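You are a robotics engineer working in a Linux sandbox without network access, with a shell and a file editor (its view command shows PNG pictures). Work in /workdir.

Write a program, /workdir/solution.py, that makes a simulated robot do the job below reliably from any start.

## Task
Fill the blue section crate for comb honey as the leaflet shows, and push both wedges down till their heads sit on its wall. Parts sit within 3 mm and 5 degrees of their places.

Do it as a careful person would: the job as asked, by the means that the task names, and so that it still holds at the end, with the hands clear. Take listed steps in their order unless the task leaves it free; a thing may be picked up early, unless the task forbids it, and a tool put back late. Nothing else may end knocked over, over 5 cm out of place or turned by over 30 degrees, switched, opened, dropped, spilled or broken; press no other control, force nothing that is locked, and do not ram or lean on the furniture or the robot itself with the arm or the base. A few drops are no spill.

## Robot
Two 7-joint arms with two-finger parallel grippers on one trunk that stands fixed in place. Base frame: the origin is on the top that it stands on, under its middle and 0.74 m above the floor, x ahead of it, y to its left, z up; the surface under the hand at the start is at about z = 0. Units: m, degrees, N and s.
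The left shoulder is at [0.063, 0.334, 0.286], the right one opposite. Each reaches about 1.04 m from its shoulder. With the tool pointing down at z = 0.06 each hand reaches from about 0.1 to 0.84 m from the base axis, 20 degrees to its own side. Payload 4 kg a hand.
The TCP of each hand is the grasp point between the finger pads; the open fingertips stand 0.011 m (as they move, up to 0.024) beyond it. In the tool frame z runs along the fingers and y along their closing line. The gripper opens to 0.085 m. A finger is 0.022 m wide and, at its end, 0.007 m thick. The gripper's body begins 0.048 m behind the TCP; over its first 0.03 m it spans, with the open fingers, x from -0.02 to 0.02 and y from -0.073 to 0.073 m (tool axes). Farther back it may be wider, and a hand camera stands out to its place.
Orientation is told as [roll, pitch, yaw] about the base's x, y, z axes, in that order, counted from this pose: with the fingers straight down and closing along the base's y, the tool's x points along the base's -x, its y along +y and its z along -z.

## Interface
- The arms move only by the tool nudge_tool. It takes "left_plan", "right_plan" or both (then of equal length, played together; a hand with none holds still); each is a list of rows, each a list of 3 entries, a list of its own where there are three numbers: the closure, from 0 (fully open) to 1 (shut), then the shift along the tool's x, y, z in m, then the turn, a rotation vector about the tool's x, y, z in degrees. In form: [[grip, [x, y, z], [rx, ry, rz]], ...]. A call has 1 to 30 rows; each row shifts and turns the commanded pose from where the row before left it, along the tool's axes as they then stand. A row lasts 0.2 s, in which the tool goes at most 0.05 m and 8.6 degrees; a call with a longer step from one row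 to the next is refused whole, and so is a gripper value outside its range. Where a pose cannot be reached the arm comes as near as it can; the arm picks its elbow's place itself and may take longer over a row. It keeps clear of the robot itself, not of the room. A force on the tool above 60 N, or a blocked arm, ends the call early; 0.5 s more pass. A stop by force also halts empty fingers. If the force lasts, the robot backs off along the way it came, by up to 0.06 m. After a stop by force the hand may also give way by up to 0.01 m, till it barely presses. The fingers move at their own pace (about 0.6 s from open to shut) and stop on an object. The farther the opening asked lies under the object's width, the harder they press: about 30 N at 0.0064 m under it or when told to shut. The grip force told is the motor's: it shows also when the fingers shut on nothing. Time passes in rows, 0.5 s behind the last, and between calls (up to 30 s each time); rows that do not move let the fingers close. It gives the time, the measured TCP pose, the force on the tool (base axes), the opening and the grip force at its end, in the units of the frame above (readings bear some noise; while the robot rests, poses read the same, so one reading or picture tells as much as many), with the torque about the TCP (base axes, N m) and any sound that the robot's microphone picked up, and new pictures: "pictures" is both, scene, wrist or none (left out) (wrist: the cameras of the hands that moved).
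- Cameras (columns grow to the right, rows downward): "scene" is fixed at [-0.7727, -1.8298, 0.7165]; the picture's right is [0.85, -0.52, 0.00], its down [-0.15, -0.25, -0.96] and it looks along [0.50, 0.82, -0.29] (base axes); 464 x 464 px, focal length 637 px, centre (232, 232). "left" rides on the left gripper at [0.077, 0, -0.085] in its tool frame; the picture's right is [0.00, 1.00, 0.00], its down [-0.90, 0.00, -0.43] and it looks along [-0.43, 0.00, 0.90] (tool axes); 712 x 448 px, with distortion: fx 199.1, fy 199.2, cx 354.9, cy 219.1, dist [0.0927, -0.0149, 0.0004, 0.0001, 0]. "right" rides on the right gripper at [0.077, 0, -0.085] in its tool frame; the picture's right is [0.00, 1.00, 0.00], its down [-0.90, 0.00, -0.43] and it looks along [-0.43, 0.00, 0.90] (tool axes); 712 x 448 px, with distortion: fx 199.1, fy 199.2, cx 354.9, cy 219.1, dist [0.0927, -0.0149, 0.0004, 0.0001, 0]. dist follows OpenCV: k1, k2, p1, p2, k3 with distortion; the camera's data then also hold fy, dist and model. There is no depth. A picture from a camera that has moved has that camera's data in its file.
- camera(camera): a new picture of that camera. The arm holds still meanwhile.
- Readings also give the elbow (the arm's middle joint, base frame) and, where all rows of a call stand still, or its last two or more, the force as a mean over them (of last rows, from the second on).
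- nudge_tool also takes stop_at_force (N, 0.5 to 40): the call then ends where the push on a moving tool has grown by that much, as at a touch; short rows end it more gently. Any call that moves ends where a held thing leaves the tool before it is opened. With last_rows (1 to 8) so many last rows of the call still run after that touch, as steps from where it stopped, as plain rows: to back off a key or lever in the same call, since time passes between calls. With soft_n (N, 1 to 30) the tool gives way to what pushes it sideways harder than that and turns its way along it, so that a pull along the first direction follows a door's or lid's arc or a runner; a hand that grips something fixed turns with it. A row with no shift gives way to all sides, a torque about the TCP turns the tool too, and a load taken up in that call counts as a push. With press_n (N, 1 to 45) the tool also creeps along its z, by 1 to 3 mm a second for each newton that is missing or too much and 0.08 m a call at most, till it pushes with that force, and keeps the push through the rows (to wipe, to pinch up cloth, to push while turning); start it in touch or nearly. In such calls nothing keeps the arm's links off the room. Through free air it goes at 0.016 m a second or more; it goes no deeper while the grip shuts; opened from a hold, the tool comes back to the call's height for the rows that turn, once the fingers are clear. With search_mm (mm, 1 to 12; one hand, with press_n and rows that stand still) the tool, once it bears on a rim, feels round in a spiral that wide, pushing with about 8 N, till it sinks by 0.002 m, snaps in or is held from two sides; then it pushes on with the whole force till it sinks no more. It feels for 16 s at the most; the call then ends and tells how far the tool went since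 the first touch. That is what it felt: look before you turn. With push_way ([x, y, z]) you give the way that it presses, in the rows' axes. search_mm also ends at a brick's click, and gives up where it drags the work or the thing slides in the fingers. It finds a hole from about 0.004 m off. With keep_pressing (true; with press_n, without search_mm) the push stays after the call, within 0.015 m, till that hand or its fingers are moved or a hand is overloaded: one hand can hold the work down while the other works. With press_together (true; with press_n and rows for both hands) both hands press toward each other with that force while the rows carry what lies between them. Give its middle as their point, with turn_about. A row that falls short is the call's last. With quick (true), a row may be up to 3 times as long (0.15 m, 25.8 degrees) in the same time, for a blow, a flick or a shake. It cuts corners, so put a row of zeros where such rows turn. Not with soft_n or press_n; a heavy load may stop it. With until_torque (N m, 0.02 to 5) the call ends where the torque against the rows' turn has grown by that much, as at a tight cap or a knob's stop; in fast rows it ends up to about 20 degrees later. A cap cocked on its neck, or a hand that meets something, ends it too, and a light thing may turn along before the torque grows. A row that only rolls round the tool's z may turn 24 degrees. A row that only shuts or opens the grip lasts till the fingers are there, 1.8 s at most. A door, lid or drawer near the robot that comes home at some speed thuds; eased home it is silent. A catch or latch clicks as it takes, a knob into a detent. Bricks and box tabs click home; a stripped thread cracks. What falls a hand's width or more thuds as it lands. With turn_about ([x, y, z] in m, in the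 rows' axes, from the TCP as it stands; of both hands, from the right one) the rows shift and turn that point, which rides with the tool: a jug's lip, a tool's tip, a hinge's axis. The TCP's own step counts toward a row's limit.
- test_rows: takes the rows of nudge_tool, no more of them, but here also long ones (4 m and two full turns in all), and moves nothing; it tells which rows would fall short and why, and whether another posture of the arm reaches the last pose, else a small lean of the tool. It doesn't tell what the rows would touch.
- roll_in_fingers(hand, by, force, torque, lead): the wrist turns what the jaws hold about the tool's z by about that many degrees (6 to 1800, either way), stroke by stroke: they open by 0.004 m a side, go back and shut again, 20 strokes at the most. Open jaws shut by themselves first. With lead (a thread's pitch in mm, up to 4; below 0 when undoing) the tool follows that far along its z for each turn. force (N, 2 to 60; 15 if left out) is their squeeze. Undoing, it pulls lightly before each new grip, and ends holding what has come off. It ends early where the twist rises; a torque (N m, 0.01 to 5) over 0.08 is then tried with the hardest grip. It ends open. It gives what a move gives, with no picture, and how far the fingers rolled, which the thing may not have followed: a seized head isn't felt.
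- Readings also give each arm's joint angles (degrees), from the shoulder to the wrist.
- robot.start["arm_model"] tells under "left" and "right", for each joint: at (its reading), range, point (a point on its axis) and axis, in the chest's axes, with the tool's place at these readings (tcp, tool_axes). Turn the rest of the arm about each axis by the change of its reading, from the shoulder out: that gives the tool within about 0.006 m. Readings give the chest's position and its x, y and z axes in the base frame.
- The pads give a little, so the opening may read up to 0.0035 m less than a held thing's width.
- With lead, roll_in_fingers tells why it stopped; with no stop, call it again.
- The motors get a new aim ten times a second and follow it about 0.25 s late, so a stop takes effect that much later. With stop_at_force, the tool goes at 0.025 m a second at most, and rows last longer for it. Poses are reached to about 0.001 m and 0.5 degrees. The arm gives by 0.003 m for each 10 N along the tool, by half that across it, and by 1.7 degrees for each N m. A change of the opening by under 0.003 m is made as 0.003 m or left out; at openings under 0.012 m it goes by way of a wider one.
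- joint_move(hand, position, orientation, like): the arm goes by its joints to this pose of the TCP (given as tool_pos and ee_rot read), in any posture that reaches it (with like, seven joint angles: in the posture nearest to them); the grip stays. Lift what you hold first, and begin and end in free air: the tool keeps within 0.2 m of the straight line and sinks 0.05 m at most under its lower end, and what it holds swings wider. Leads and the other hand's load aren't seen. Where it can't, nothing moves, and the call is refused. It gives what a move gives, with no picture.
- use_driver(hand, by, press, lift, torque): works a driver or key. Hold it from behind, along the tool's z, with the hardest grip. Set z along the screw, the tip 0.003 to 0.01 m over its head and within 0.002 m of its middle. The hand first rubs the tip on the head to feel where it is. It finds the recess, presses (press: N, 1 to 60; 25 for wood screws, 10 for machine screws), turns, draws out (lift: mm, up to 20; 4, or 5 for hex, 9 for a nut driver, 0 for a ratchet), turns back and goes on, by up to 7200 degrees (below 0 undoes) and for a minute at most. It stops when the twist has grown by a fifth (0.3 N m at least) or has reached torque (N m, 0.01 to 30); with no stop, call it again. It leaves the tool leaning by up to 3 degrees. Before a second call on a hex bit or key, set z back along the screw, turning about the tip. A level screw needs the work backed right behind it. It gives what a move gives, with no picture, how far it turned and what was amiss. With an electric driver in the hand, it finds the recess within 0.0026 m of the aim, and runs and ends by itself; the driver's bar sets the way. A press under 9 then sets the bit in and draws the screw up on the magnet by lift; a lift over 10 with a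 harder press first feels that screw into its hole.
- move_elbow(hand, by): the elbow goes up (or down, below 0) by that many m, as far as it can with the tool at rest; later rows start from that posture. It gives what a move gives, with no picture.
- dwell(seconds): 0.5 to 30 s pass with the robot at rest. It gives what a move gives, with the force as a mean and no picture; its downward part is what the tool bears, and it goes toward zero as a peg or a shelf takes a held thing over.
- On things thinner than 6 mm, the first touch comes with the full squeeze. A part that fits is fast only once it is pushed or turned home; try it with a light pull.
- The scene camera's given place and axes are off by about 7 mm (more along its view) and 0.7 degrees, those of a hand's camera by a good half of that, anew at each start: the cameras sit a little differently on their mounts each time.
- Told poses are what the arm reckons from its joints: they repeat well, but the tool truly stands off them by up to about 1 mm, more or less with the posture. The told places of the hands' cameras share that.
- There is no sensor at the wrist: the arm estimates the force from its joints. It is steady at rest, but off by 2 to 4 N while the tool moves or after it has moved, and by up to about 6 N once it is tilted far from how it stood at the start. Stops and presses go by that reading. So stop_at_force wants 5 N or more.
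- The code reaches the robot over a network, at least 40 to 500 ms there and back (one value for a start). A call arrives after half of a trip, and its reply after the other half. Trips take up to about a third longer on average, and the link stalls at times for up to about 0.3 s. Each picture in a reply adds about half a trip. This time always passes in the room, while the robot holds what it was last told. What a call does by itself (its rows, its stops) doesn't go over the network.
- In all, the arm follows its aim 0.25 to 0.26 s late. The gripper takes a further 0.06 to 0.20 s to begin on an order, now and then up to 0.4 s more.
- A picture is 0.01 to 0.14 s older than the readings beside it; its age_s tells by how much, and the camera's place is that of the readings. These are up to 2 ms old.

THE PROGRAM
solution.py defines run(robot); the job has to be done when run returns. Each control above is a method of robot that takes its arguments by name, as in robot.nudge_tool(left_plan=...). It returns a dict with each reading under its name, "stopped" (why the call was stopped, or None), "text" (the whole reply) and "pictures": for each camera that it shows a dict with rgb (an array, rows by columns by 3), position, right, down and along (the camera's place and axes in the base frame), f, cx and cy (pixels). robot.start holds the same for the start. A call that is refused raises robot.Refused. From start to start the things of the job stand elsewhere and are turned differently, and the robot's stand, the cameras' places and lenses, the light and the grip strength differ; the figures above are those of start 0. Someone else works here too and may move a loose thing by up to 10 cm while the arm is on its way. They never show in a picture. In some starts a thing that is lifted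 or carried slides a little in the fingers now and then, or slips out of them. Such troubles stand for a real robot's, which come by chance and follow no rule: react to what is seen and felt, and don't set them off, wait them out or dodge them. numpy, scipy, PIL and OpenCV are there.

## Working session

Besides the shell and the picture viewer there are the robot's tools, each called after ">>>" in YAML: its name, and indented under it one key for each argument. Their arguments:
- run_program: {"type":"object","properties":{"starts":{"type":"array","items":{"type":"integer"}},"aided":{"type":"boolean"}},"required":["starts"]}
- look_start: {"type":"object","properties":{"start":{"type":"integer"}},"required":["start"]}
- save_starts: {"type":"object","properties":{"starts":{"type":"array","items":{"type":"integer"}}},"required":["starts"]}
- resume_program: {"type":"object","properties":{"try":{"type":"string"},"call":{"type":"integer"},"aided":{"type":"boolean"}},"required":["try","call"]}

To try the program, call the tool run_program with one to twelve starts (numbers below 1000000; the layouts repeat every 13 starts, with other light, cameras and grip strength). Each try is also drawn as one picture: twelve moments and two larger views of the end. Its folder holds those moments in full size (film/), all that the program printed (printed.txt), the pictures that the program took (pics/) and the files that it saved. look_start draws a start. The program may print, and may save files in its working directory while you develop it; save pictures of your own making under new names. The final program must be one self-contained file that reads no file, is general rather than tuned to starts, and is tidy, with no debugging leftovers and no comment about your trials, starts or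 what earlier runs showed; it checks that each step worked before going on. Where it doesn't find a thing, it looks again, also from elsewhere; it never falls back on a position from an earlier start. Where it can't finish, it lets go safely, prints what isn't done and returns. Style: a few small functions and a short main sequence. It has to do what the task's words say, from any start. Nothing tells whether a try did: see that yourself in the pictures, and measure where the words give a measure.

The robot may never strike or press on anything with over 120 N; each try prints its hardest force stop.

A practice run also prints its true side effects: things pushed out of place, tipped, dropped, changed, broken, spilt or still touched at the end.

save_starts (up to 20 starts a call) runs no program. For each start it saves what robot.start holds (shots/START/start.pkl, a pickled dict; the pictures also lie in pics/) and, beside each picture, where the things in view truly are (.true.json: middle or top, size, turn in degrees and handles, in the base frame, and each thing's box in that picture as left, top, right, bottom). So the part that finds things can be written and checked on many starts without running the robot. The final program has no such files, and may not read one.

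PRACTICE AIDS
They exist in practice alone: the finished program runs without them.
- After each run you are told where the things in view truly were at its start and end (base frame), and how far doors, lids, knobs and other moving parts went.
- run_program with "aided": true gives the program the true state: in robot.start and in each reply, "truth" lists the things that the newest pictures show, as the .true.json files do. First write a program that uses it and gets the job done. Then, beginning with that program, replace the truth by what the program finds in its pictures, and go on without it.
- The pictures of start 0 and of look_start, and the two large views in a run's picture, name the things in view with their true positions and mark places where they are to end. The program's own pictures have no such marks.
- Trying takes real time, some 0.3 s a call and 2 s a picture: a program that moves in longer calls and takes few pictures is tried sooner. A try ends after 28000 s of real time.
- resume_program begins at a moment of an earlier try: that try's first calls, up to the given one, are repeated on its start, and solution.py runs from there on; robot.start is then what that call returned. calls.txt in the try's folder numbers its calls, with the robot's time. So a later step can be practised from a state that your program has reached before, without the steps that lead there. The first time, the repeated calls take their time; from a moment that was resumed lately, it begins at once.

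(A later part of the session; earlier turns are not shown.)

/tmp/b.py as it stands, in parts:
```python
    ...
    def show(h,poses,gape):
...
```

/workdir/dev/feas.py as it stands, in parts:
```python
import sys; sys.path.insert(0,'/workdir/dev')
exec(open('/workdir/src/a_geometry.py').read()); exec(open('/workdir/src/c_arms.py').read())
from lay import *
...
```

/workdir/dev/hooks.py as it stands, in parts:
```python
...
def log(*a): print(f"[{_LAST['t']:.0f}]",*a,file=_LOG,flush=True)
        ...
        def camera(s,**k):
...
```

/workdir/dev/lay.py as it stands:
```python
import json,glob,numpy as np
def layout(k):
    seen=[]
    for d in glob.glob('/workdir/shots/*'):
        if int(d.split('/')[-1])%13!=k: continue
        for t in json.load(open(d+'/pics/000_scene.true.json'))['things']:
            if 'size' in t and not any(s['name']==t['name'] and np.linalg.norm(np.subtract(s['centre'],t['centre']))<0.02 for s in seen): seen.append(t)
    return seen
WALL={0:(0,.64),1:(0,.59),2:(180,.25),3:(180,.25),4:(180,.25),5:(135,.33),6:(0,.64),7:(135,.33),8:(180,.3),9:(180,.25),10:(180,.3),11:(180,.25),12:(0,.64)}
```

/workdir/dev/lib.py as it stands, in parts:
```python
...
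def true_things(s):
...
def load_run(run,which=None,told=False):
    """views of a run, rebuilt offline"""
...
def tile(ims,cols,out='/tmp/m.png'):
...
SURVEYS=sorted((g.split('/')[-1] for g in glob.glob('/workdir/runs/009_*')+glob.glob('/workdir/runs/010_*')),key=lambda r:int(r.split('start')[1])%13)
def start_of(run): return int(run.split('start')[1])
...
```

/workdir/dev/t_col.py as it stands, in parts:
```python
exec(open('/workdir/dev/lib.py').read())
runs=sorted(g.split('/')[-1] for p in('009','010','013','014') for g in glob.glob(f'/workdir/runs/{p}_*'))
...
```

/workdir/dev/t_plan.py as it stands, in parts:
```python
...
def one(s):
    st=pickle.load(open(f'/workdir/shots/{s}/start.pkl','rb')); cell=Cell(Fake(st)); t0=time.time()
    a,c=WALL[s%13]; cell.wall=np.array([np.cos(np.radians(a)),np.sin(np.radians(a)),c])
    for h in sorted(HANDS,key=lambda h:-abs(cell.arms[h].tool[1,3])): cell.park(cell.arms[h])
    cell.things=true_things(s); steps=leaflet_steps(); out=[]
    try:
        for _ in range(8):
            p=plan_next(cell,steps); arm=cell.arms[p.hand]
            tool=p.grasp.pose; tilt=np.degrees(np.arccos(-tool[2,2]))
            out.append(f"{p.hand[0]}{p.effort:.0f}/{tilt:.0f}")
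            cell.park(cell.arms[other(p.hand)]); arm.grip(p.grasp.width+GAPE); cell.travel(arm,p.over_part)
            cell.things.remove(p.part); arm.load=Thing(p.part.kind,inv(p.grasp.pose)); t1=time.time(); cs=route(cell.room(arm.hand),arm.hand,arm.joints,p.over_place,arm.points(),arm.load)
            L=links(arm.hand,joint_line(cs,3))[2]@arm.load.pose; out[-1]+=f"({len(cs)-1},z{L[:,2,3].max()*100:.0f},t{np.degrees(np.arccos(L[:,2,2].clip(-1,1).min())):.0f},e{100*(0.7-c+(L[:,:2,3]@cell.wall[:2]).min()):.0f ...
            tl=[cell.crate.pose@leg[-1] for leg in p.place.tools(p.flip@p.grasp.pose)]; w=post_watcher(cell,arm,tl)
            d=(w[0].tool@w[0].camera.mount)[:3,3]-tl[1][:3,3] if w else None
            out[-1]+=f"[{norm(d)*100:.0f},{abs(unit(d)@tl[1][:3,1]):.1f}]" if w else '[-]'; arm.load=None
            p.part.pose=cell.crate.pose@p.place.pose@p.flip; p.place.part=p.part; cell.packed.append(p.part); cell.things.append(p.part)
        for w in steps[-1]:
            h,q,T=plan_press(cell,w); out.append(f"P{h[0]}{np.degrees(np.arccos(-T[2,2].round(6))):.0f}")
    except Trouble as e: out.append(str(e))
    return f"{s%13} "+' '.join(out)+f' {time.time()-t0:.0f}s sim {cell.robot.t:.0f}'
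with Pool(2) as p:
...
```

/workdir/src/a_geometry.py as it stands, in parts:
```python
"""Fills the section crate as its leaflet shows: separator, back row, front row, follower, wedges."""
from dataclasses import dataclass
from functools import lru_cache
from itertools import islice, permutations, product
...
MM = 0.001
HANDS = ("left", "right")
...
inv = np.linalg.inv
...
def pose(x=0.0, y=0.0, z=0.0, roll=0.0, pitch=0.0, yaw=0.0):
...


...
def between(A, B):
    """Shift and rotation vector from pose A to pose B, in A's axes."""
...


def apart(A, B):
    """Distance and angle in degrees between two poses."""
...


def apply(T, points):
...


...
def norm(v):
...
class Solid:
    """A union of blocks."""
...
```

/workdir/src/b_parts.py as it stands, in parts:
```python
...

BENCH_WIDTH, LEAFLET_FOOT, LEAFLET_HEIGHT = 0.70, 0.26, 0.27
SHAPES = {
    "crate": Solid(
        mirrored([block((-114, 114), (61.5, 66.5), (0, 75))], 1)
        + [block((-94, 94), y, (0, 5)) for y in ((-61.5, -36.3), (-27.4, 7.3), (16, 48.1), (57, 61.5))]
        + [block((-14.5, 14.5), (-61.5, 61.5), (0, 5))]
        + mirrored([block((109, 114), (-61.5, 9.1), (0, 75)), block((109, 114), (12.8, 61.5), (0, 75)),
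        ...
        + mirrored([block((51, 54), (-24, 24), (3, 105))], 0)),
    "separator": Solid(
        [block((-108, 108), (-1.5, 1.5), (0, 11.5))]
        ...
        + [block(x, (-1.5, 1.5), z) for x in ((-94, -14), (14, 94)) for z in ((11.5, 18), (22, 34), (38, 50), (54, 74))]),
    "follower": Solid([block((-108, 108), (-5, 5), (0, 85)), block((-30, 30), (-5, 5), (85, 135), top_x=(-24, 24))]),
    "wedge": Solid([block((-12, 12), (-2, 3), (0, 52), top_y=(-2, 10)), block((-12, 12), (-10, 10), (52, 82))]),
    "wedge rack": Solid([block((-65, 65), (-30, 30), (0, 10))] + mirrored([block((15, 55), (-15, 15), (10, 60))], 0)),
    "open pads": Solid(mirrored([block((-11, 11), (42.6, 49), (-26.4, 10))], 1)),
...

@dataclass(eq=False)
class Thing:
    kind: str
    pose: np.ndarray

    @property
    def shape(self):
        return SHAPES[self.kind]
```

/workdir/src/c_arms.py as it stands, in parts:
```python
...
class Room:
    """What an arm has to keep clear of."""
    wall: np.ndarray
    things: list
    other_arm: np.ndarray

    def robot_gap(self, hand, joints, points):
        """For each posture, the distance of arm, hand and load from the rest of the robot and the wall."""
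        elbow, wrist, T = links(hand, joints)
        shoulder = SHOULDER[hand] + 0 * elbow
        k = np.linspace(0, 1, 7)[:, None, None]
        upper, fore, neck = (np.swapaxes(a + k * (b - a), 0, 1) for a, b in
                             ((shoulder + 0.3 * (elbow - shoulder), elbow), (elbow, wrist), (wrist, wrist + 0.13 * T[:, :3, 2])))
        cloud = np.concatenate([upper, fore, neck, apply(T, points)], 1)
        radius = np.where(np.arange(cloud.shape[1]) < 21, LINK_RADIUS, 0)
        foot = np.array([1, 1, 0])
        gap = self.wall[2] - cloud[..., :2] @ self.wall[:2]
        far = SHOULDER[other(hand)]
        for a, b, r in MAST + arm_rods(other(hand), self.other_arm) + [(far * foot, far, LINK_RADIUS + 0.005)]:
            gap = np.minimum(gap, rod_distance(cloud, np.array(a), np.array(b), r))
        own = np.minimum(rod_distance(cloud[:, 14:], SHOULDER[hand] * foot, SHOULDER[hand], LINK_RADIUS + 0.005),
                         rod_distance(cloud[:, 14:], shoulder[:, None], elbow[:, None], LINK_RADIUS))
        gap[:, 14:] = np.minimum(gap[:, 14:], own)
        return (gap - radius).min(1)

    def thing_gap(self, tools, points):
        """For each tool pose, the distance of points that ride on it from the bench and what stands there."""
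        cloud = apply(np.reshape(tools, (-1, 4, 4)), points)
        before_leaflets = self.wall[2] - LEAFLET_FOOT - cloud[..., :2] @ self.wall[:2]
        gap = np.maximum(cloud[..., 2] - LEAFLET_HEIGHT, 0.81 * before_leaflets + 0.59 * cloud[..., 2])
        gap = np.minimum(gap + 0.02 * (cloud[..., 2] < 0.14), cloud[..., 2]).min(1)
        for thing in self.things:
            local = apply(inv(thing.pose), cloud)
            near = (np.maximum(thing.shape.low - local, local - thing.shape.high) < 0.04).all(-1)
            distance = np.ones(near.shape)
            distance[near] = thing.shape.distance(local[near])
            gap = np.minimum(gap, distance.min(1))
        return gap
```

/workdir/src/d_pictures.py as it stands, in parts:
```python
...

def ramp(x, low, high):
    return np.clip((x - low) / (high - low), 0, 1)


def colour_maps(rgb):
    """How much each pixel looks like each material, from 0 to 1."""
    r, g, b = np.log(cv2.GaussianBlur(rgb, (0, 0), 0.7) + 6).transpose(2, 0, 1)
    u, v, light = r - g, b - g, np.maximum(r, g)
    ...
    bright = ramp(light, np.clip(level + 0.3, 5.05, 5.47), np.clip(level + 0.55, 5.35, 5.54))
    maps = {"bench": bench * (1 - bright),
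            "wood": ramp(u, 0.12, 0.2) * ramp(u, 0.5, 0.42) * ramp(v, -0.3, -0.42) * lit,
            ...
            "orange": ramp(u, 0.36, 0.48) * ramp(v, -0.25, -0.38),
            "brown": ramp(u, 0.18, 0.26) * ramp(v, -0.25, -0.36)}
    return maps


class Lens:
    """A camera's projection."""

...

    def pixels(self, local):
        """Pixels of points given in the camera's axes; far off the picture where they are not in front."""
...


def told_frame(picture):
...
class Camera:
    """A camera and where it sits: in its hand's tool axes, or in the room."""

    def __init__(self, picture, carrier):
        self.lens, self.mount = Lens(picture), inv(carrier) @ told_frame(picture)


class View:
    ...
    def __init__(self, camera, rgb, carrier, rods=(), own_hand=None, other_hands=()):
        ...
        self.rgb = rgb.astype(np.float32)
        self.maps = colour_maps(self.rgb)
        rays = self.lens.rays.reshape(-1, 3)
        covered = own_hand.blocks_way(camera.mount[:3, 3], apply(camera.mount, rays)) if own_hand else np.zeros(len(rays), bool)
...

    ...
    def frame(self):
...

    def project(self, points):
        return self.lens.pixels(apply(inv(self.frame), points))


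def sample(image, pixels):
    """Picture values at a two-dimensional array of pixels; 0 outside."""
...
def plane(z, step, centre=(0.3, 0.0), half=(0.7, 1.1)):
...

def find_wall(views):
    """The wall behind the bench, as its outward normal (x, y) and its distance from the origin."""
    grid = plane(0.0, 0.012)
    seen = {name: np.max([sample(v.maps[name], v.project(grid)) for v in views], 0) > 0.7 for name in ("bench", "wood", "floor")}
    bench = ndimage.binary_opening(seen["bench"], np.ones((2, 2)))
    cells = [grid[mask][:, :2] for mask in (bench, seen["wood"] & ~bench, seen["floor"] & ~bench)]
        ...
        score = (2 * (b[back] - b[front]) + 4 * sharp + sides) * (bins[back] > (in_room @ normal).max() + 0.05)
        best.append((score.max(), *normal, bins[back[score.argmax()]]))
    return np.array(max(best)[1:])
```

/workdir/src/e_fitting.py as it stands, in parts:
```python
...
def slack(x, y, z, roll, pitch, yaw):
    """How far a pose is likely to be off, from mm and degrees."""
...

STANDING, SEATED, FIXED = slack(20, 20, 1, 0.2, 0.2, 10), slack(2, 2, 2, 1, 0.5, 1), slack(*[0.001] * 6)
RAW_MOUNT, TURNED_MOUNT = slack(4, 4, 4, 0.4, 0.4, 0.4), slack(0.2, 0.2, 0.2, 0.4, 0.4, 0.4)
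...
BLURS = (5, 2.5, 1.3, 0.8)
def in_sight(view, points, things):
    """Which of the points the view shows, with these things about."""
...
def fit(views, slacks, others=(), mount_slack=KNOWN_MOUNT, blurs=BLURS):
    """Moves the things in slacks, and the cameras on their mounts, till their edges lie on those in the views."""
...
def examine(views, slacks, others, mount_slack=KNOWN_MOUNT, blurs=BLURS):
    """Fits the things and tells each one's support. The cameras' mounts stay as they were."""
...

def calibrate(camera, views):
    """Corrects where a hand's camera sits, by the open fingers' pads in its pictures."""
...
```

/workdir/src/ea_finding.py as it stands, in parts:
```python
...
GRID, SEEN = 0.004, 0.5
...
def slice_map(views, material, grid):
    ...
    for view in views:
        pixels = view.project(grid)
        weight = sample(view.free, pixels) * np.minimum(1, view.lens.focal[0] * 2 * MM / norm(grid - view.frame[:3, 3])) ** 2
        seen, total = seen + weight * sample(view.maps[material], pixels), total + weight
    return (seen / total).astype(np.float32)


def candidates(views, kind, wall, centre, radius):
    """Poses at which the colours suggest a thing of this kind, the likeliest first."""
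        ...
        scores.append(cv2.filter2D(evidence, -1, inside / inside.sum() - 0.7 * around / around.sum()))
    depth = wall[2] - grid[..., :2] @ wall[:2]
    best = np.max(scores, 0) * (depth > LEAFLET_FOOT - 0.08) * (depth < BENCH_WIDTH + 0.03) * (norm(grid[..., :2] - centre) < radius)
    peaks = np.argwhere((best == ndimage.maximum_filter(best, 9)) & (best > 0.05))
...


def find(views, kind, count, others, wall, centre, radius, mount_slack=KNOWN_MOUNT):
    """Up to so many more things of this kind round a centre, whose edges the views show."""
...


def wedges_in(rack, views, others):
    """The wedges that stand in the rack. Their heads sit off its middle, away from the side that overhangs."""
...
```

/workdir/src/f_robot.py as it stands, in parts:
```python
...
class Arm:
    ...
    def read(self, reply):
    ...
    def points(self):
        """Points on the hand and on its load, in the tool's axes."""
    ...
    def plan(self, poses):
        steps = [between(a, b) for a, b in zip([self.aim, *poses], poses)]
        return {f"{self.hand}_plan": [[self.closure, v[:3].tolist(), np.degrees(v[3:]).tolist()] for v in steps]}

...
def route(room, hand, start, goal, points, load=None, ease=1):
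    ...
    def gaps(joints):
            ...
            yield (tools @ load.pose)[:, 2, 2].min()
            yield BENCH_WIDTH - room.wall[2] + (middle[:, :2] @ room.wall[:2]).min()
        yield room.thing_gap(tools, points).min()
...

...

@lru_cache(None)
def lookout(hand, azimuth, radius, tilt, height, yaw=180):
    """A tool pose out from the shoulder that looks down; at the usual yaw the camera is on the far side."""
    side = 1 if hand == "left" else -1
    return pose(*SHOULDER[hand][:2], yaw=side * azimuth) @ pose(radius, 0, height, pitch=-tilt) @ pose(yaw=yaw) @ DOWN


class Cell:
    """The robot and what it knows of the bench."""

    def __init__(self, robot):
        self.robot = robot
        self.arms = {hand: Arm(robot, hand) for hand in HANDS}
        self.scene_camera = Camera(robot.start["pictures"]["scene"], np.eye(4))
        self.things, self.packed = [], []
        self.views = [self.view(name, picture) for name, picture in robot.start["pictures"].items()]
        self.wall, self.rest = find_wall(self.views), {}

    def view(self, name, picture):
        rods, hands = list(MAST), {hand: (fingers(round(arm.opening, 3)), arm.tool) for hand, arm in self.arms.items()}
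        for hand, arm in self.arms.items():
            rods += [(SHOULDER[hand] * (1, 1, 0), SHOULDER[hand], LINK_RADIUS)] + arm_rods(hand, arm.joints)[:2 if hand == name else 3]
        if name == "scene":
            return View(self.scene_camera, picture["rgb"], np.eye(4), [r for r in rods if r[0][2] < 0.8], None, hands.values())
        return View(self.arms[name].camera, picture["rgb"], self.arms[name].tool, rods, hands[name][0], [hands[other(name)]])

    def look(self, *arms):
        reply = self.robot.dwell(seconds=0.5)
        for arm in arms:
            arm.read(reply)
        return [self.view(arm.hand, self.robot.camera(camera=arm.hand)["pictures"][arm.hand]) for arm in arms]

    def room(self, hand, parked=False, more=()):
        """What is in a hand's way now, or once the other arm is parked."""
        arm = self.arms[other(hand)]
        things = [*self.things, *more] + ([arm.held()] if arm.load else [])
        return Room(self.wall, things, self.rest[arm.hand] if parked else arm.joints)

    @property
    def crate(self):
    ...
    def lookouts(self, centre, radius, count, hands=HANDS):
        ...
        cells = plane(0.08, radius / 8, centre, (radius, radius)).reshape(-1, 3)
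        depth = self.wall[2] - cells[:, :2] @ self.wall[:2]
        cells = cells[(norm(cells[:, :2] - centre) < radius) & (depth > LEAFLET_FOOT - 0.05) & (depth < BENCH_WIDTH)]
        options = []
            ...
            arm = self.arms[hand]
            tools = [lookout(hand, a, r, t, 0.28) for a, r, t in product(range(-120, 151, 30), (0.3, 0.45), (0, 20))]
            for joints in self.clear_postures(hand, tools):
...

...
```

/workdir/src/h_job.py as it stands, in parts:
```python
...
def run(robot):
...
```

```bash
cd /workdir; mkdir -p old; cp -r src old/src_014; python - <<'EOF'
def sub(p,*pairs):
    s=open(p).read()
    for a,b in pairs:
        assert a in s,(p,a)
        s=s.replace(a,b)
    open(p,'w').write(s)
sub('src/a_geometry.py',("from dataclasses import dataclass\n","from contextlib import suppress\nfrom dataclasses import dataclass, replace\n"))
sub('src/b_parts.py',("BENCH_WIDTH, LEAFLET_FOOT, LEAFLET_HEIGHT = 0.70, 0.26, 0.27\n",""),
('''@dataclass(eq=False)
class Thing:
    kind: str
    pose: np.ndarray

    @property
    def shape(self):
        return SHAPES[self.kind]
''','''@lru_cache
def shape_with(kind, contents):
    return Solid(np.vstack([SHAPES[kind].corners] + [apply(part.pose, part.shape.corners) for part in contents]))


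@dataclass(eq=False)
class Thing:
    """A thing and where it is. Its contents are things given in its own axes."""
    kind: str
    pose: np.ndarray
    contents: tuple = ()

    @property
    def shape(self):
        return shape_with(self.kind, self.contents) if self.contents else SHAPES[self.kind]

    @property
    def middle(self):
        return apply(self.pose, self.shape.middle[None])[0]


BENCH_WIDTH, LEAFLET_HEIGHT, LEAFLET_FEET = 0.70, 0.27, (0.13, 0.31)


@dataclass
class Bench:
    """The bench, in axes whose x runs out from the wall behind it, and how far out leaflets may stand along that wall."""
    frame: np.ndarray
    stations: tuple = (0,)
    feet: tuple = LEAFLET_FEET[1:]

    def depth(self, points):
        return (points - self.frame[:3, 3]) @ self.frame[:3, 0]

    def gap(self, points):
        """Distance of points from the bench and from the leaflets, which stand like tents."""
        depth, along, z = np.moveaxis(apply(inv(self.frame), points), -1, 0)
        return np.minimum(z, np.maximum(z - LEAFLET_HEIGHT, 0.94 * (depth - np.interp(along, self.stations, self.feet)) + 0.34 * z))
'''))
sub('src/c_arms.py',("    wall: np.ndarray\n","    bench: Bench\n"),
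("gap = self.wall[2] - cloud[..., :2] @ self.wall[:2]","gap = self.bench.depth(cloud)"),
('''        before_leaflets = self.wall[2] - LEAFLET_FOOT - cloud[..., :2] @ self.wall[:2]
        gap = np.maximum(cloud[..., 2] - LEAFLET_HEIGHT, 0.81 * before_leaflets + 0.59 * cloud[..., 2])
        gap = np.minimum(gap + 0.02 * (cloud[..., 2] < 0.14), cloud[..., 2]).min(1)
''','''        gap = self.bench.gap(cloud).min(1)
'''))
sub('src/d_pictures.py',('''def find_wall(views):
    """The wall behind the bench, as its outward normal (x, y) and its distance from the origin."""''','''def find_bench(views):
    """The bench, as the strip of its colour with the wooden wall behind it and the floor before it."""'''),
("best.append((score.max(), *normal, bins[back[score.argmax()]]))\n    return np.array(max(best)[1:])\n",
'''best.append((score.max(), np.degrees(angle), bins[back[score.argmax()]]))
    _, angle, distance = max(best)
    return Bench(pose(yaw=angle) @ pose(distance, yaw=180))


def find_leaflets(bench, views, things):
    """Narrows down where leaflets may stand: not where the bench shows or a known thing stands."""
    grid = plane(0.0, 0.005, (np.mean(LEAFLET_FEET), 0), (np.ptp(LEAFLET_FEET) / 2, 1.5))
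    cells = apply(bench.frame, grid)
    free = np.max([sample(view.maps["bench"] * view.free, view.project(cells)) for view in views], 0) > 0.7
    free = ndimage.binary_opening(free, np.ones((2, 2)))
    for thing in things:
        free |= thing.shape.distance(apply(inv(thing.pose), cells)) < 0.015
    free[-1] = True
    bench.stations, bench.feet = grid[0, :, 1], ndimage.maximum_filter1d(grid[free.argmax(0), 0, 0], 11) + 0.005
'''),("    maps = {","    return {"),('''ramp(v, -0.25, -0.36)}
    return maps''','''ramp(v, -0.25, -0.36)}'''))
sub('src/e_fitting.py',("slack(2, 2, 2, 1, 0.5, 1)","slack(2, 2, 2, 0.2, 0.2, 1)"),
('''def calibrate(camera, views):''','''def best_fit(views, guesses, others, mount_slack, least=2):
    """Fits guess after guess till one's first thing is well supported, and gives that support and the guess's things.

    A guess is things with their slacks, and the blurs to use. A later guess has to fit clearly better than the first."""
    tried = []
    for slacks, blurs in guesses:
        share = examine(views, slacks, others, mount_slack, blurs)[0]
        tried.append((share + 0.05 * (not tried), share, *slacks))
        best = max(tried, key=lambda entry: entry[0])
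        if len(tried) >= least and best[1] > 0.65:
            break
    return best[1:]


def around(thing):
    """Guesses for a thing that stands about where it is thought to."""
    yield {replace(thing): STANDING}, BLURS[2:]
    for x, y in (0, 0), (0, 0.008), (0, -0.008), (0.008, 0), (-0.008, 0):
        yield {replace(thing, pose=thing.pose @ pose(x, y)): STANDING}, BLURS


def calibrate(camera, views):'''))
s=open('src/ea_finding.py').read()
a=s.index('def find('); b=s.index('def wedges_in')
s=s[:a]+'''def find(views, model, count, others, bench, centre, radius, mount_slack):
    """Up to so many more things like the model that stand round a centre, and whose edges the views show."""
    def vacant(T, things):
        return all(apart(thing.pose, T)[0] > 0.03 for thing in things)

    tried, found = [], []
    guesses = (T for T in candidates(views, model.kind, bench, centre, radius) if vacant(T, others))
    for guess in islice(guesses, count + 3):
        for flip in (0, 180) if model.kind == "crate" else (0,):
            tried.append(best_fit(views, around(replace(model, pose=guess @ pose(yaw=flip))), others, mount_slack))
        if sum(share > 0.65 for share, _ in tried) > count - (count == 1):
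            break
    for share, thing in sorted(tried, key=lambda entry: -entry[0]):
        if share > SEEN and vacant(thing.pose, [*others, *found]):
            found.append(thing)
    return found[:count]


'''+s[b:]
s=s.replace("def candidates(views, kind, wall, centre, radius)","def candidates(views, kind, bench, centre, radius)")
s=s.replace("depth = wall[2] - grid[..., :2] @ wall[:2]","depth = bench.depth(grid)").replace("(depth > LEAFLET_FOOT - 0.08)","(depth > 0.18)")
open('src/ea_finding.py','w').write(s)
sub('src/f_robot.py',("BENCH_WIDTH - room.wall[2] + (middle[:, :2] @ room.wall[:2]).min()","BENCH_WIDTH - room.bench.depth(middle).max()"),
("self.things, self.packed = [], []","self.things, self.rest = [], {}"),
("self.wall, self.rest = find_wall(self.views), {}","self.bench = find_bench(self.views)"),
("Room(self.wall,","Room(self.bench,"),
("depth = self.wall[2] - cells[:, :2] @ self.wall[:2]","depth = self.bench.depth(cells)"),
("(depth > LEAFLET_FOOT - 0.05)","(depth > 0.2)"),
("lookout(hand, a, r, t, 0.28) for a, r, t in product(range(-120, 151, 30), (0.3, 0.45), (0, 20))","lookout(hand, *spot) for spot in product(range(-120, 151, 30), (0.3, 0.45), (0, 20), (0.28, 0.33))"))
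EOF
cat > dev/t_find.py <<'EOF'
exec(open('/workdir/dev/lib.py').read())
import time,os
from multiprocessing import Pool
cv2.setNumThreads(1)
def one(run):
    vs=load_run(run,range(12)); T=true_things(start_of(run)); bench=find_bench(vs); t0=time.time()
    vs=vs[1:]; [calibrate(c,vs) for c in {v.camera for v in vs}]; known=[]; c=np.array([0.3,0]); r=0.9
    for kind,n in (('crate',1),('section',4),('separator',1),('follower',1),('wedge rack',1)):
        known+=find(vs,Thing(kind,None),n,known,bench,c,r,TURNED_MOUNT)
        c,r=known[0].pose[:2,3],0.55
        fit(vs,dict.fromkeys(known,STANDING),(),TURNED_MOUNT,BLURS[1:])
    known+=wedges_in(known[-1],vs,known[:-1]); find_leaflets(bench,vs,known)
    pickle.dump((bench.frame,bench.stations,bench.feet),open(f'/workdir/dev/bench{start_of(run)%13}_{run}.pkl','wb'))
    out=[]
    for th in known:
        ts=[t for t in T if t.kind==th.kind]
        if not ts: continue
        t=min(ts,key=lambda t:apart(t.pose,th.pose)[0]); d,a=apart(t.pose,th.pose)
        if th.kind not in('crate','wedge'): a=min(a,180-a)
        out.append((d*1000,a))
    s=inv(bench.frame)@known[0].pose; i=np.searchsorted(bench.stations,s[1,3]+np.arange(-.6,.61,.05))
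    return f'{run[4:]} n{len(known)} worst {np.max(out,0).round(1)} '+str([round(between(known[-3].pose,w.pose)[1]*1000,1) for w in known[-2:]]).replace('np.float64','')+f' {time.time()-t0:.0f}s '+' '.join(f'{f*100:.0f}' for f in bench.feet[i])
runs=sys.argv[1:] or SURVEYS+[g.split('/')[-1] for g in sorted(glob.glob('/workdir/runs/014_*')) if os.path.exists(g+'/v011.pkl')]
with Pool(2) as p:
    for l in p.imap(one,runs): print(l,flush=True)
EOF
OMP_NUM_THREADS=1 python dev/t_find.py
```

```text
start0 n10 worst [1.5 2.9] [(-2.3), (-2.1)] 16s 25 14 14 14 14 14 14 19 29 21 27 24 26 25 25 24 23 14 14 14 14 14 14 14 14
start1 n10 worst [1.6 0.8] [(-1.9), (-2.1)] 12s 14 14 14 14 14 14 14 29 29 27 28 27 27 27 26 26 14 14 14 14 14 14 14 14 14
start2 n10 worst [0.8 0.7] [(2.1), (2.1)] 13s 25 28 31 31 19 14 14 14 14 14 14 19 19 20 14 14 15 14 14 14 14 14 14 14 14
start3 n10 worst [1.6 0.5] [(2.2), (2.2)] 12s 14 14 14 14 14 14 14 23 23 23 23 23 23 23 23 23 14 31 31 30 14 14 14 14 14
start4 n10 worst [1.6 0.6] [(1.9), (2.0)] 13s 25 14 14 14 14 14 14 14 23 23 23 23 24 24 24 24 24 14 31 31 30 14 14 14 14
start5 n10 worst [0.9 1.5] [(2.0), (2.1)] 18s 31 31 14 14 14 14 16 16 14 14 23 23 22 22 22 22 22 22 22 19 14 14 14 14 14
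start6 n10 worst [2.  0.8] [(-2.1), (-2.2)] 14s 14 14 14 14 14 14 14 14 22 22 22 22 22 22 22 22 22 22 14 14 14 14 14 14 24
start20 n10 worst [1.3 1. ] [(2.1), (2.0)] 16s 31 14 14 14 14 14 15 16 16 14 14 20 20 23 24 24 24 24 24 24 24 16 14 14 14
start8 n10 worst [0.9 0.6] [(2.0), (2.0)] 13s 31 31 24 14 14 14 14 14 14 24 24 24 24 25 25 25 25 25 17 14 14 18 16 14 14
start9 n10 worst [0.9 0.5] [(2.2), (2.2)] 11s 14 14 14 14 14 14 22 22 22 23 23 24 24 24 24 14 14 31 31 29 14 14 14 14 31
start10 n10 worst [1.3 0.7] [(2.0), (2.0)] 16s 31 31 31 22 14 20 25 25 24 24 24 24 23 23 23 14 14 14 14 14 14 14 15 25 25
start11 n10 worst [1.9 1.2] [(1.9), (2.1)] 12s 31 14 14 14 14 14 14 31 31 24 24 23 18 24 31 31 25 25 14 14 14 14 14 14 14
start12 n10 worst [2.5 0.5] [(-2.0), (-2.0)] 17s 14 14 14 14 14 14 24 24 23 23 23 23 23 23 22 14 14 14 14 14 14 14 14 14 25
start13 n10 worst [1.3 2.8] [(-2.2), (-1.9)] 16s 25 14 14 14 14 14 14 20 29 29 27 24 26 26 25 24 24 14 14 14 14 14 14 17 20
start14 n10 worst [1. 1.] [(-1.9), (-1.9)] 16s 14 14 14 14 14 14 14 30 29 29 28 28 28 27 27 27 14 14 14 14 14 14 14 14 14
start15 n10 worst [1.1 0.7] [(2.1), (2.1)] 13s 26 14 31 31 31 14 14 15 14 14 15 26 30 29 29 28 28 27 27 26 22 14 15 14 14
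start16 n10 worst [1.  0.4] [(2.1), (2.1)] 13s 14 14 14 14 14 14 14 24 24 24 24 31 23 23 23 23 14 15 31 30 14 14 14 14 14
start17 n10 worst [1.  0.8] [(2.1), (2.3)] 13s 23 14 14 14 14 14 14 14 21 21 20 20 20 20 20 20 20 14 27 27 24 14 14 14 14
start18 n10 worst [2.3 2.3] [(2.2), (2.1)] 14s 31 31 14 14 14 14 17 17 16 14 22 22 22 22 22 21 21 21 21 19 14 14 14 14 14
start19 n10 worst [1.  1.1] [(-2.2), (-2.1)] 13s 14 14 14 14 14 14 14 14 23 23 23 23 23 23 22 22 22 22 14 14 14 14 14 14 25
start21 n10 worst [1.2 0.8] [(2.0), (2.0)] 17s 31 31 23 14 14 14 14 14 14 23 23 24 24 24 24 24 24 24 17 14 20 20 16 22 19
start22 n10 worst [1.  0.8] [(2.2), (2.1)] 13s 14 14 14 14 14 14 22 22 23 23 24 31 24 24 25 14 17 30 31 29 14 14 14 14 31
start23 n10 worst [1.2 0.6] [(2.1), (2.2)] 14s 31 31 31 14 14 18 26 26 25 25 25 24 24 24 23 14 14 14 14 14 14 20 20 26 26
start24 n10 worst [3.  1.2] [(2.1), (2.1)] 18s 31 15 14 14 14 14 14 31 31 24 24 24 19 25 31 25 25 25 14 14 14 14 14 14 14
```

```bash
cd /workdir; cat > /tmp/a.py <<'EOF'
exec(open('/workdir/dev/lib.py').read())
ims=[]
for run in [r for r in SURVEYS if start_of(r) in (2,11)]:
    vs=load_run(run,range(12)); bench=find_bench(vs); vs=vs[1:]
    grid=plane(0,0.005,(0.35,0),(0.35,1.0)); cells=apply(bench.frame,grid)
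    st=np.array([sample(v.maps['bench']*v.free,v.project(cells)) for v in vs])
    ims.append(cv2.resize(np.dstack([st.max(0)*255]*3),None,fx=1.75,fy=1.75))
    k=st[:,26:44,:].sum((1,2)); print(k.round())
    for i in ([8,6] if start_of(run)==2 else [7]): pass
    sc=[(v.maps['bench']*v.free).sum() for v in vs]
    if start_of(run)==2:
        for v in vs[4:10]:
            im=v.rgb[...,::-1].copy(); im[...,0]=np.maximum(im[...,0],255*(v.maps['bench']*v.free>0.7)); ims.append(cv2.resize(im[::-1,::-1],None,fx=.6,fy=.6))
tile(ims,2)
EOF
OMP_NUM_THREADS=1 python /tmp/a.py
```

```text
[   0.    0. 1360.  803. 1440.  850.  745.  667.  593.  680. 1253.]
[   0.    0. 1495.  955. 1149.  402.  922. 1144. 1170.  109.  112.]
```

View /tmp/m.png

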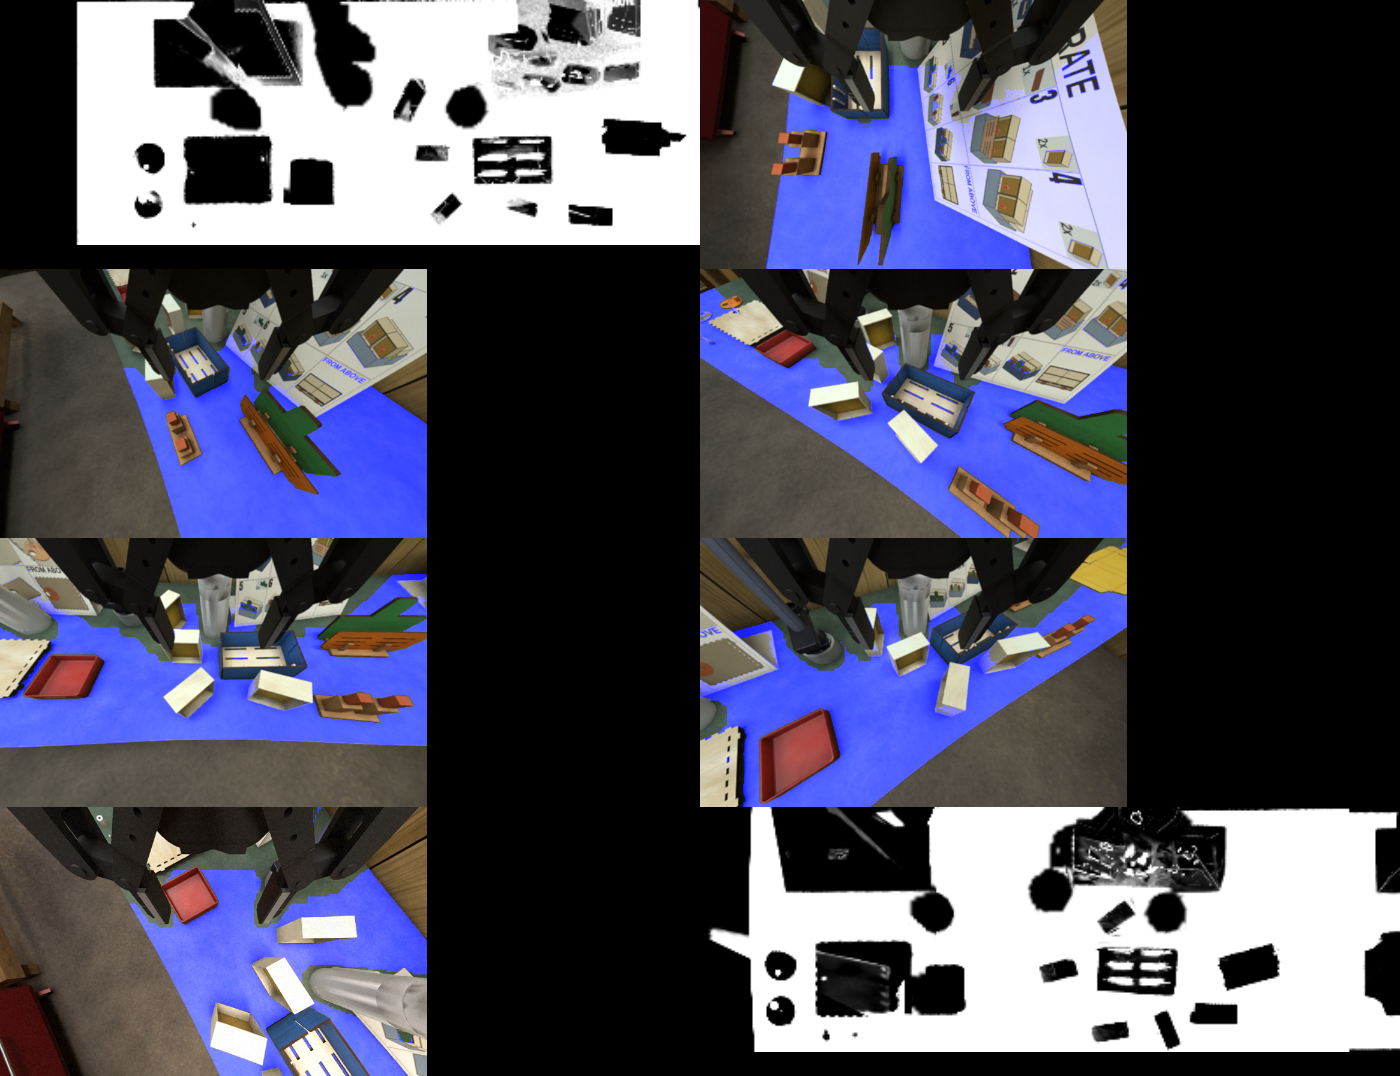

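```bash
cd /workdir; cat > /tmp/a.py <<'EOF'
exec(open('/workdir/dev/lib.py').read())
import os
runs=SURVEYS+[g.split('/')[-1] for g in sorted(glob.glob('/workdir/runs/014_*')) if os.path.exists(g+'/v011.pkl')]
def uvl(p):
    r,g,b=np.log(p+6).T; return np.c_[r-g,b-g,g]
B=[];P=[];W=[]
for run in runs:
    vs=load_run(run,range(12)); bench=find_bench(vs); vs=vs[1:]; tt=true_things(start_of(run))
    cells=apply(bench.frame,plane(0,0.01,(0.5,0),(0.17,1.0)))
    lf=[t for t in layout(start_of(run)%13) if t['name']=='section crate leaflet']
    for name in HANDS:
        b=[];p=[]
        for v in vs:
            if v.name!=name: continue
            im=cv2.GaussianBlur(v.rgb,(0,0),0.7); px=v.project(cells); m=sample(v.maps['bench']*v.free,px)>0.9; b.append(uvl(sample(im,px)[m]))
            if lf:
                T=pose(*lf[0]['centre'][:2],yaw=lf[0]['yaw']); k=np.linspace(.1,.9,20)
                for sgn in(-1,1):
                    Q=apply(T,np.array([[x,sgn*.0965*(1-t),.265*t] for x in np.linspace(-.19,.19,30) for t in k]))
                    n=T[:3,:3]@[0,sgn*.94,.34]; ok=in_sight(v,Q,tt)&((v.frame[:3,3]-Q)@n>0.05); p.append(uvl(sample(im,v.project(Q)[None])[0][ok]))
        b=np.vstack(b); m=np.median(b,0); B.append(b-m)
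        if p and len(np.vstack(p)): P.append(np.vstack(p)-m); W.append((run,name,m))
B=np.vstack(B); print('bench',np.percentile(B,[1,5,25,75,95,99],axis=0).T)
for p,w in zip(P,W):
    f=lambda d:((abs(d[:,0])<.05)&(abs(d[:,1])<.07)&(d[:,2]<.4)).mean()
    print(w[0][4:],w[1][0],w[2],'paper',np.median(p,0),f'pass {f(p):.3f}')
print(f(B))
EOF
OMP_NUM_THREADS=1 python /tmp/a.py
```

```text
bench [[-0.052 -0.037 -0.015  0.016  0.05   0.081]
 [-0.052 -0.035 -0.013  0.012  0.029  0.043]
 [-0.539 -0.291 -0.086  0.067  0.171  0.268]]
start0 l [-0.09  -0.178  4.63 ] paper [0.158 0.07  0.681] pass 0.013
start0 r [-0.125 -0.16   4.733] paper [0.145 0.093 0.597] pass 0.046
start1 l [-0.098 -0.226  4.726] paper [0.152 0.088 0.631] pass 0.016
start1 r [-0.108 -0.211  4.443] paper [0.15  0.09  0.715] pass 0.016
start5 l [-0.083 -0.196  4.663] paper [0.146 0.088 0.641] pass 0.024
start5 r [-0.053 -0.185  5.131] paper [0.053 0.18  0.144] pass 0.000
start6 l [-0.135 -0.156  4.68 ] paper [0.155 0.092 0.621] pass 0.008
start6 r [-0.127 -0.161  4.64 ] paper [0.16  0.086 0.671] pass 0.013
start20 l [-0.121 -0.166  4.463] paper [0.173 0.073 0.701] pass 0.019
start20 r [-0.146 -0.155  4.863] paper [0.146 0.154 0.665] pass 0.000
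start8 l [-0.128 -0.191  4.683] paper [0.16  0.084 0.538] pass 0.006
start8 r [-0.092 -0.24   4.747] paper [0.089 0.101 0.152] pass 0.000
start12 l [-0.099 -0.176  4.56 ] paper [0.164 0.075 0.565] pass 0.014
start12 r [-0.105 -0.175  4.566] paper [0.155 0.09  0.616] pass 0.019
start13 l [-0.071 -0.191  4.654] paper [0.15  0.065 0.712] pass 0.024
start13 r [-0.061 -0.225  4.811] paper [0.096 0.105 0.575] pass 0.041
start14 l [-0.082 -0.213  4.548] paper [0.163 0.08  0.622] pass 0.017
start14 r [-0.116 -0.197  4.553] paper [0.166 0.085 0.741] pass 0.037
start18 l [-0.12  -0.184  4.533] paper [0.171 0.081 0.554] pass 0.007
start18 r [-0.099 -0.184  5.023] paper [0.088 0.146 0.233] pass 0.028
start19 l [-0.056 -0.202  4.777] paper [0.118 0.095 0.624] pass 0.007
start19 r [-0.029 -0.226  4.611] paper [0.139 0.096 0.673] pass 0.007
start21 l [-0.057 -0.219  4.664] paper [0.164 0.079 0.444] pass 0.005
start21 r [-0.052 -0.214  4.983] paper [0.057 0.107 0.082] pass 0.000
0.9355239363002021
```

```bash
cd /workdir; cat > dev/ed.py <<'EOF'
def sub(p,*pairs):
    p='/workdir/'+p; s=open(p).read()
    for a,b in pairs:
        assert a in s,(p,a)
        s=s.replace(a,b)
    open(p,'w').write(s)
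def cut(p,a,b,new):
    """replace from marker a up to marker b (None: the end)"""
    p='/workdir/'+p; s=open(p).read(); i=s.index(a); j=len(s) if b is None else s.index(b,i+1)
    open(p,'w').write(s[:i]+new+s[j:])
EOF
python - <<'EOF'
exec(open('/workdir/dev/ed.py').read())
cut('src/d_pictures.py','def colour_maps','class Lens','''def shades(rgb):
    """For each pixel the logarithms of red over green, of blue over green and of its brightness."""
    r, g, b = np.log(cv2.GaussianBlur(rgb, (0, 0), 0.7) + 6).transpose(2, 0, 1)
    return np.dstack([r - g, b - g, np.maximum(r, g)])


def colour_maps(rgb, cast):
    """How much each pixel looks like each material, from 0 to 1."""
    u, v, light = (shades(rgb) - cast).astype(np.float32).transpose(2, 0, 1)
    lit = ramp(light + v.clip(0), 3.2, 3.6)
    bright = ramp(light, min(5.05, 5.47 - cast[2]), min(5.35, 5.54 - cast[2]))
    return {"greenish": ramp(u, 0.04, 0) * ramp(u, -0.36, -0.28) * ramp(v, -0.03, -0.08) * ramp(v, -0.42, -0.34) * ramp(light, 5.45, 5.35) * lit,
            "bench": ramp(np.abs(u - BENCH_SHADE[0]), 0.08, 0.06) * ramp(np.abs(v - BENCH_SHADE[1]), 0.08, 0.06) * (1 - bright) * lit,
            "wood": ramp(u, 0.12, 0.2) * ramp(u, 0.5, 0.42) * ramp(v, -0.3, -0.42) * lit,
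            "floor": ramp(u, 0.05, 0.1) * ramp(u, 0.34, 0.28) * ramp(v, -0.32, -0.26) * ramp(light, 5.2, 5.0) * lit,
            "blue": ramp(u, -0.1, -0.25) * ramp(v, 0.08, 0.22),
            "pale": bright * ramp(u, -0.14, -0.08) * ramp(u, 0.24, 0.16) * ramp(v, -0.45, -0.35),
            "green": ramp(u, -0.1, -0.25) * ramp(v, -0.36, -0.48),
            "orange": ramp(u, 0.36, 0.48) * ramp(v, -0.25, -0.38),
            "brown": ramp(u, 0.18, 0.26) * ramp(v, -0.25, -0.36)}


''')
sub('src/d_pictures.py',("def ramp(x","BENCH_SHADE = (-0.09, -0.19, 4.7)\n\n\ndef ramp(x"),
('"""A camera and where it sits: in its hand\'s tool axes, or in the room."""','"""A camera, its colour cast, and where it sits: in its hand\'s tool axes, or in the room."""'),
("self.lens, self.mount = Lens(picture), inv(carrier) @ told_frame(picture)","self.lens, self.cast, self.mount = Lens(picture), np.zeros(3), inv(carrier) @ told_frame(picture)"),
("        self.maps = colour_maps(self.rgb)\n",""),
('''    def project(self, points):
        return self.lens.pixels(apply(inv(self.frame), points))
''','''    @cached_property
    def maps(self):
        return {name: share * self.free for name, share in colour_maps(self.rgb, self.camera.cast).items()}

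    def project(self, points):
        return self.lens.pixels(apply(inv(self.frame), points))

    def shows(self, material, points):
        """How much the picture looks like a material at a two-dimensional array of points."""
        return sample(self.maps[material], self.project(points))
'''),
('''np.max([sample(v.maps[name], v.project(grid)) for v in views], 0) > 0.7 for name in ("bench", "wood", "floor")}''','''np.max([view.shows(name, grid) for view in views], 0) > 0.7 for name in ("greenish", "wood", "floor")}'''),
('binary_opening(seen["bench"]','binary_opening(seen["greenish"]'),
('sample(view.maps["bench"] * view.free, view.project(cells))','view.shows("bench", cells)'),
("def find_leaflets",'''def balance(camera, views, bench):
    """Takes a camera's colour cast from how the bench looks in its views."""
    strip, own = apply(bench.frame, plane(0.0, 0.01, (0.5, 0), (0.17, 1.2))), [view for view in views if view.camera is camera]
    seen = np.vstack([sample(shades(view.rgb), view.project(strip))[view.shows("greenish", strip) > 0.9] for view in own])
    camera.cast = np.median(np.vstack([seen, BENCH_SHADE]), 0) - BENCH_SHADE
    for view in own:
        del view.maps


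def find_leaflets'''),("free = ndimage.binary_opening(free, np.ones((2, 2)))","free = ndimage.binary_opening(free, np.ones((3, 3)))"))
sub('src/a_geometry.py',("import lru_cache","import cached_property, lru_cache"))
sub('src/ea_finding.py',('''        pixels = view.project(grid)
        weight = sample(view.free, pixels) * np.minimum(1, view.lens.focal[0] * 2 * MM / norm(grid - view.frame[:3, 3])) ** 2
        seen, total = seen + weight * sample(view.maps[material], pixels), total + weight
''','''        pixels, weight = view.project(grid), np.minimum(1, view.lens.focal[0] * 2 * MM / norm(grid - view.frame[:3, 3])) ** 2
        seen, total = seen + weight * sample(view.maps[material], pixels), total + weight * sample(view.free, pixels)
'''))
sub('dev/t_find.py',("[calibrate(c,vs) for c","[(calibrate(c,vs),balance(c,vs,bench)) for c"),("    s=inv(bench","    b0=find_bench(load_run(run,range(3))); db=(inv(bench.frame)@b0.frame)\n    s=inv(bench"),("n{len(known)}","b{bench.frame[:2,3]} d{db[0,3]:.3f},{db[1,0]:.2f} n{len(known)}"))
EOF
OMP_NUM_THREADS=1 python dev/t_find.py
```

```text
start0 b[0.645 0.   ] d-0.015,-0.03 n10 worst [1.5 2.9] [(-2.3), (-2.1)] 19s 26 14 14 14 14 14 14 21 30 29 29 28 27 26 26 25 24 14 14 14 14 14 14 14 14
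start1 b[0.595 0.   ] d0.000,0.00 n10 worst [1.6 0.8] [(-1.9), (-2.1)] 15s 14 14 14 14 14 14 14 30 29 29 28 28 27 27 27 26 14 14 14 14 14 14 14 14 14
start2 b[-0.245  0.   ] d0.000,0.00 n10 worst [0.8 0.7] [(2.1), (2.1)] 14s 26 28 31 31 30 14 14 16 14 14 14 31 30 30 29 28 28 27 27 26 17 14 14 14 14
start3 b[-0.24  0.  ] d0.000,0.00 n10 worst [1.6 0.5] [(2.2), (2.2)] 14s 14 14 14 14 14 14 14 27 26 26 24 31 23 23 23 23 14 31 31 30 14 14 14 14 14
start4 b[-0.24  0.  ] d-0.010,0.02 n10 worst [1.6 0.6] [(1.9), (2.0)] 14s 25 14 14 14 14 14 14 14 24 23 24 24 31 24 24 24 24 14 31 31 30 14 14 14 14
start5 b[-0.205  0.205] d0.005,0.00 n10 worst [0.9 1.5] [(2.0), (2.1)] 19s 31 31 14 14 14 14 16 16 14 14 23 23 22 22 22 22 22 22 22 19 14 14 14 14 14
start6 b[0.645 0.   ] d-0.010,0.00 n10 worst [2.  0.8] [(-2.1), (-2.1)] 15s 14 14 14 14 14 14 14 14 23 23 23 23 23 23 23 23 23 23 14 14 14 14 14 14 26
start20 b[-0.198  0.198] d0.005,0.00 n10 worst [1.3 0.9] [(2.1), (2.1)] 18s 31 14 14 14 14 14 16 16 16 14 14 23 23 24 24 24 24 24 25 25 25 16 14 14 14
start8 b[-0.3  0. ] d0.000,0.00 n10 worst [0.9 0.6] [(2.0), (2.0)] 14s 31 31 31 14 14 14 16 14 15 24 24 25 25 25 25 25 25 25 18 14 14 18 16 14 14
start9 b[-0.245  0.   ] d0.005,0.00 n10 worst [0.9 0.5] [(2.2), (2.2)] 14s 14 14 14 14 14 14 22 28 27 24 24 31 25 25 25 14 14 31 31 30 14 14 14 14 31
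start10 b[-0.29  0.  ] d0.000,0.00 n10 worst [1.3 0.7] [(2.0), (2.1)] 19s 31 31 31 22 19 26 28 26 25 25 24 24 24 23 23 14 14 14 14 14 14 14 15 25 25
start11 b[-0.235  0.   ] d0.010,0.00 n10 worst [1.9 1.2] [(1.9), (2.1)] 16s 31 14 14 14 14 14 14 31 31 26 23 24 24 31 31 31 25 25 14 14 14 14 14 14 14
start12 b[0.64 0.  ] d0.000,0.00 n10 worst [2.5 0.5] [(-2.0), (-2.0)] 21s 14 14 14 14 14 14 25 24 24 24 23 23 23 23 22 14 14 14 14 14 14 14 14 14 25
start13 b[0.64 0.  ] d-0.010,0.00 n10 worst [1.3 2.8] [(-2.2), (-1.9)] 21s 25 14 14 14 14 14 14 20 29 29 28 27 26 26 25 24 24 14 14 14 14 14 14 17 20
start14 b[0.6 0. ] d0.000,0.00 n10 worst [1. 1.] [(-1.9), (-1.8)] 20s 14 14 14 14 14 14 14 30 30 29 29 28 28 28 27 27 14 14 14 14 14 14 14 14 14
start15 b[-0.24  0.  ] d0.000,0.00 n10 worst [1.1 0.7] [(2.1), (2.1)] 17s 25 14 31 31 30 14 14 15 14 14 16 30 30 29 29 28 28 27 26 26 22 14 15 14 14
start16 b[-0.24  0.  ] d-0.005,0.00 n10 worst [1.  0.4] [(2.1), (2.1)] 16s 14 14 14 14 14 14 14 27 26 26 31 31 23 23 23 24 14 31 31 30 14 14 14 14 14
start17 b[-0.19  0.  ] d-0.010,0.00 n10 worst [1.  0.8] [(2.1), (2.3)] 16s 20 14 14 14 14 14 14 14 19 19 19 31 31 19 19 19 19 14 26 26 24 14 14 14 14
start18 b[-0.205  0.205] d0.000,0.00 n10 worst [2.3 2.3] [(2.2), (2.1)] 17s 31 31 14 14 14 14 17 17 16 14 22 22 22 22 22 22 22 21 21 19 14 14 14 14 14
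start19 b[0.64 0.  ] d0.000,0.00 n10 worst [1.  1.1] [(-2.2), (-2.1)] 17s 14 14 14 14 14 14 14 14 23 23 23 23 23 22 22 22 22 22 14 14 14 14 14 14 25
start21 b[-0.29  0.  ] d0.000,0.00 n10 worst [1.2 0.8] [(2.0), (2.0)] 20s 31 31 31 14 14 15 15 14 14 23 23 24 24 24 24 24 24 24 17 14 20 20 31 22 19
start22 b[-0.245  0.   ] d0.000,0.00 n10 worst [1.  0.8] [(2.2), (2.1)] 16s 14 14 14 14 14 14 27 28 27 24 31 31 25 25 25 14 17 31 31 30 14 14 14 14 31
start23 b[-0.295  0.   ] d-0.005,0.00 n10 worst [1.2 0.6] [(2.1), (2.2)] 16s 31 31 31 14 15 26 26 26 25 25 25 24 24 24 23 14 14 14 14 14 14 20 20 26 26
start24 b[-0.245  0.   ] d0.005,0.00 n10 worst [3.  1.2] [(2.1), (2.1)] 20s 31 15 14 14 14 14 14 31 31 25 25 25 25 31 31 31 26 26 14 14 14 14 14 14 14
```

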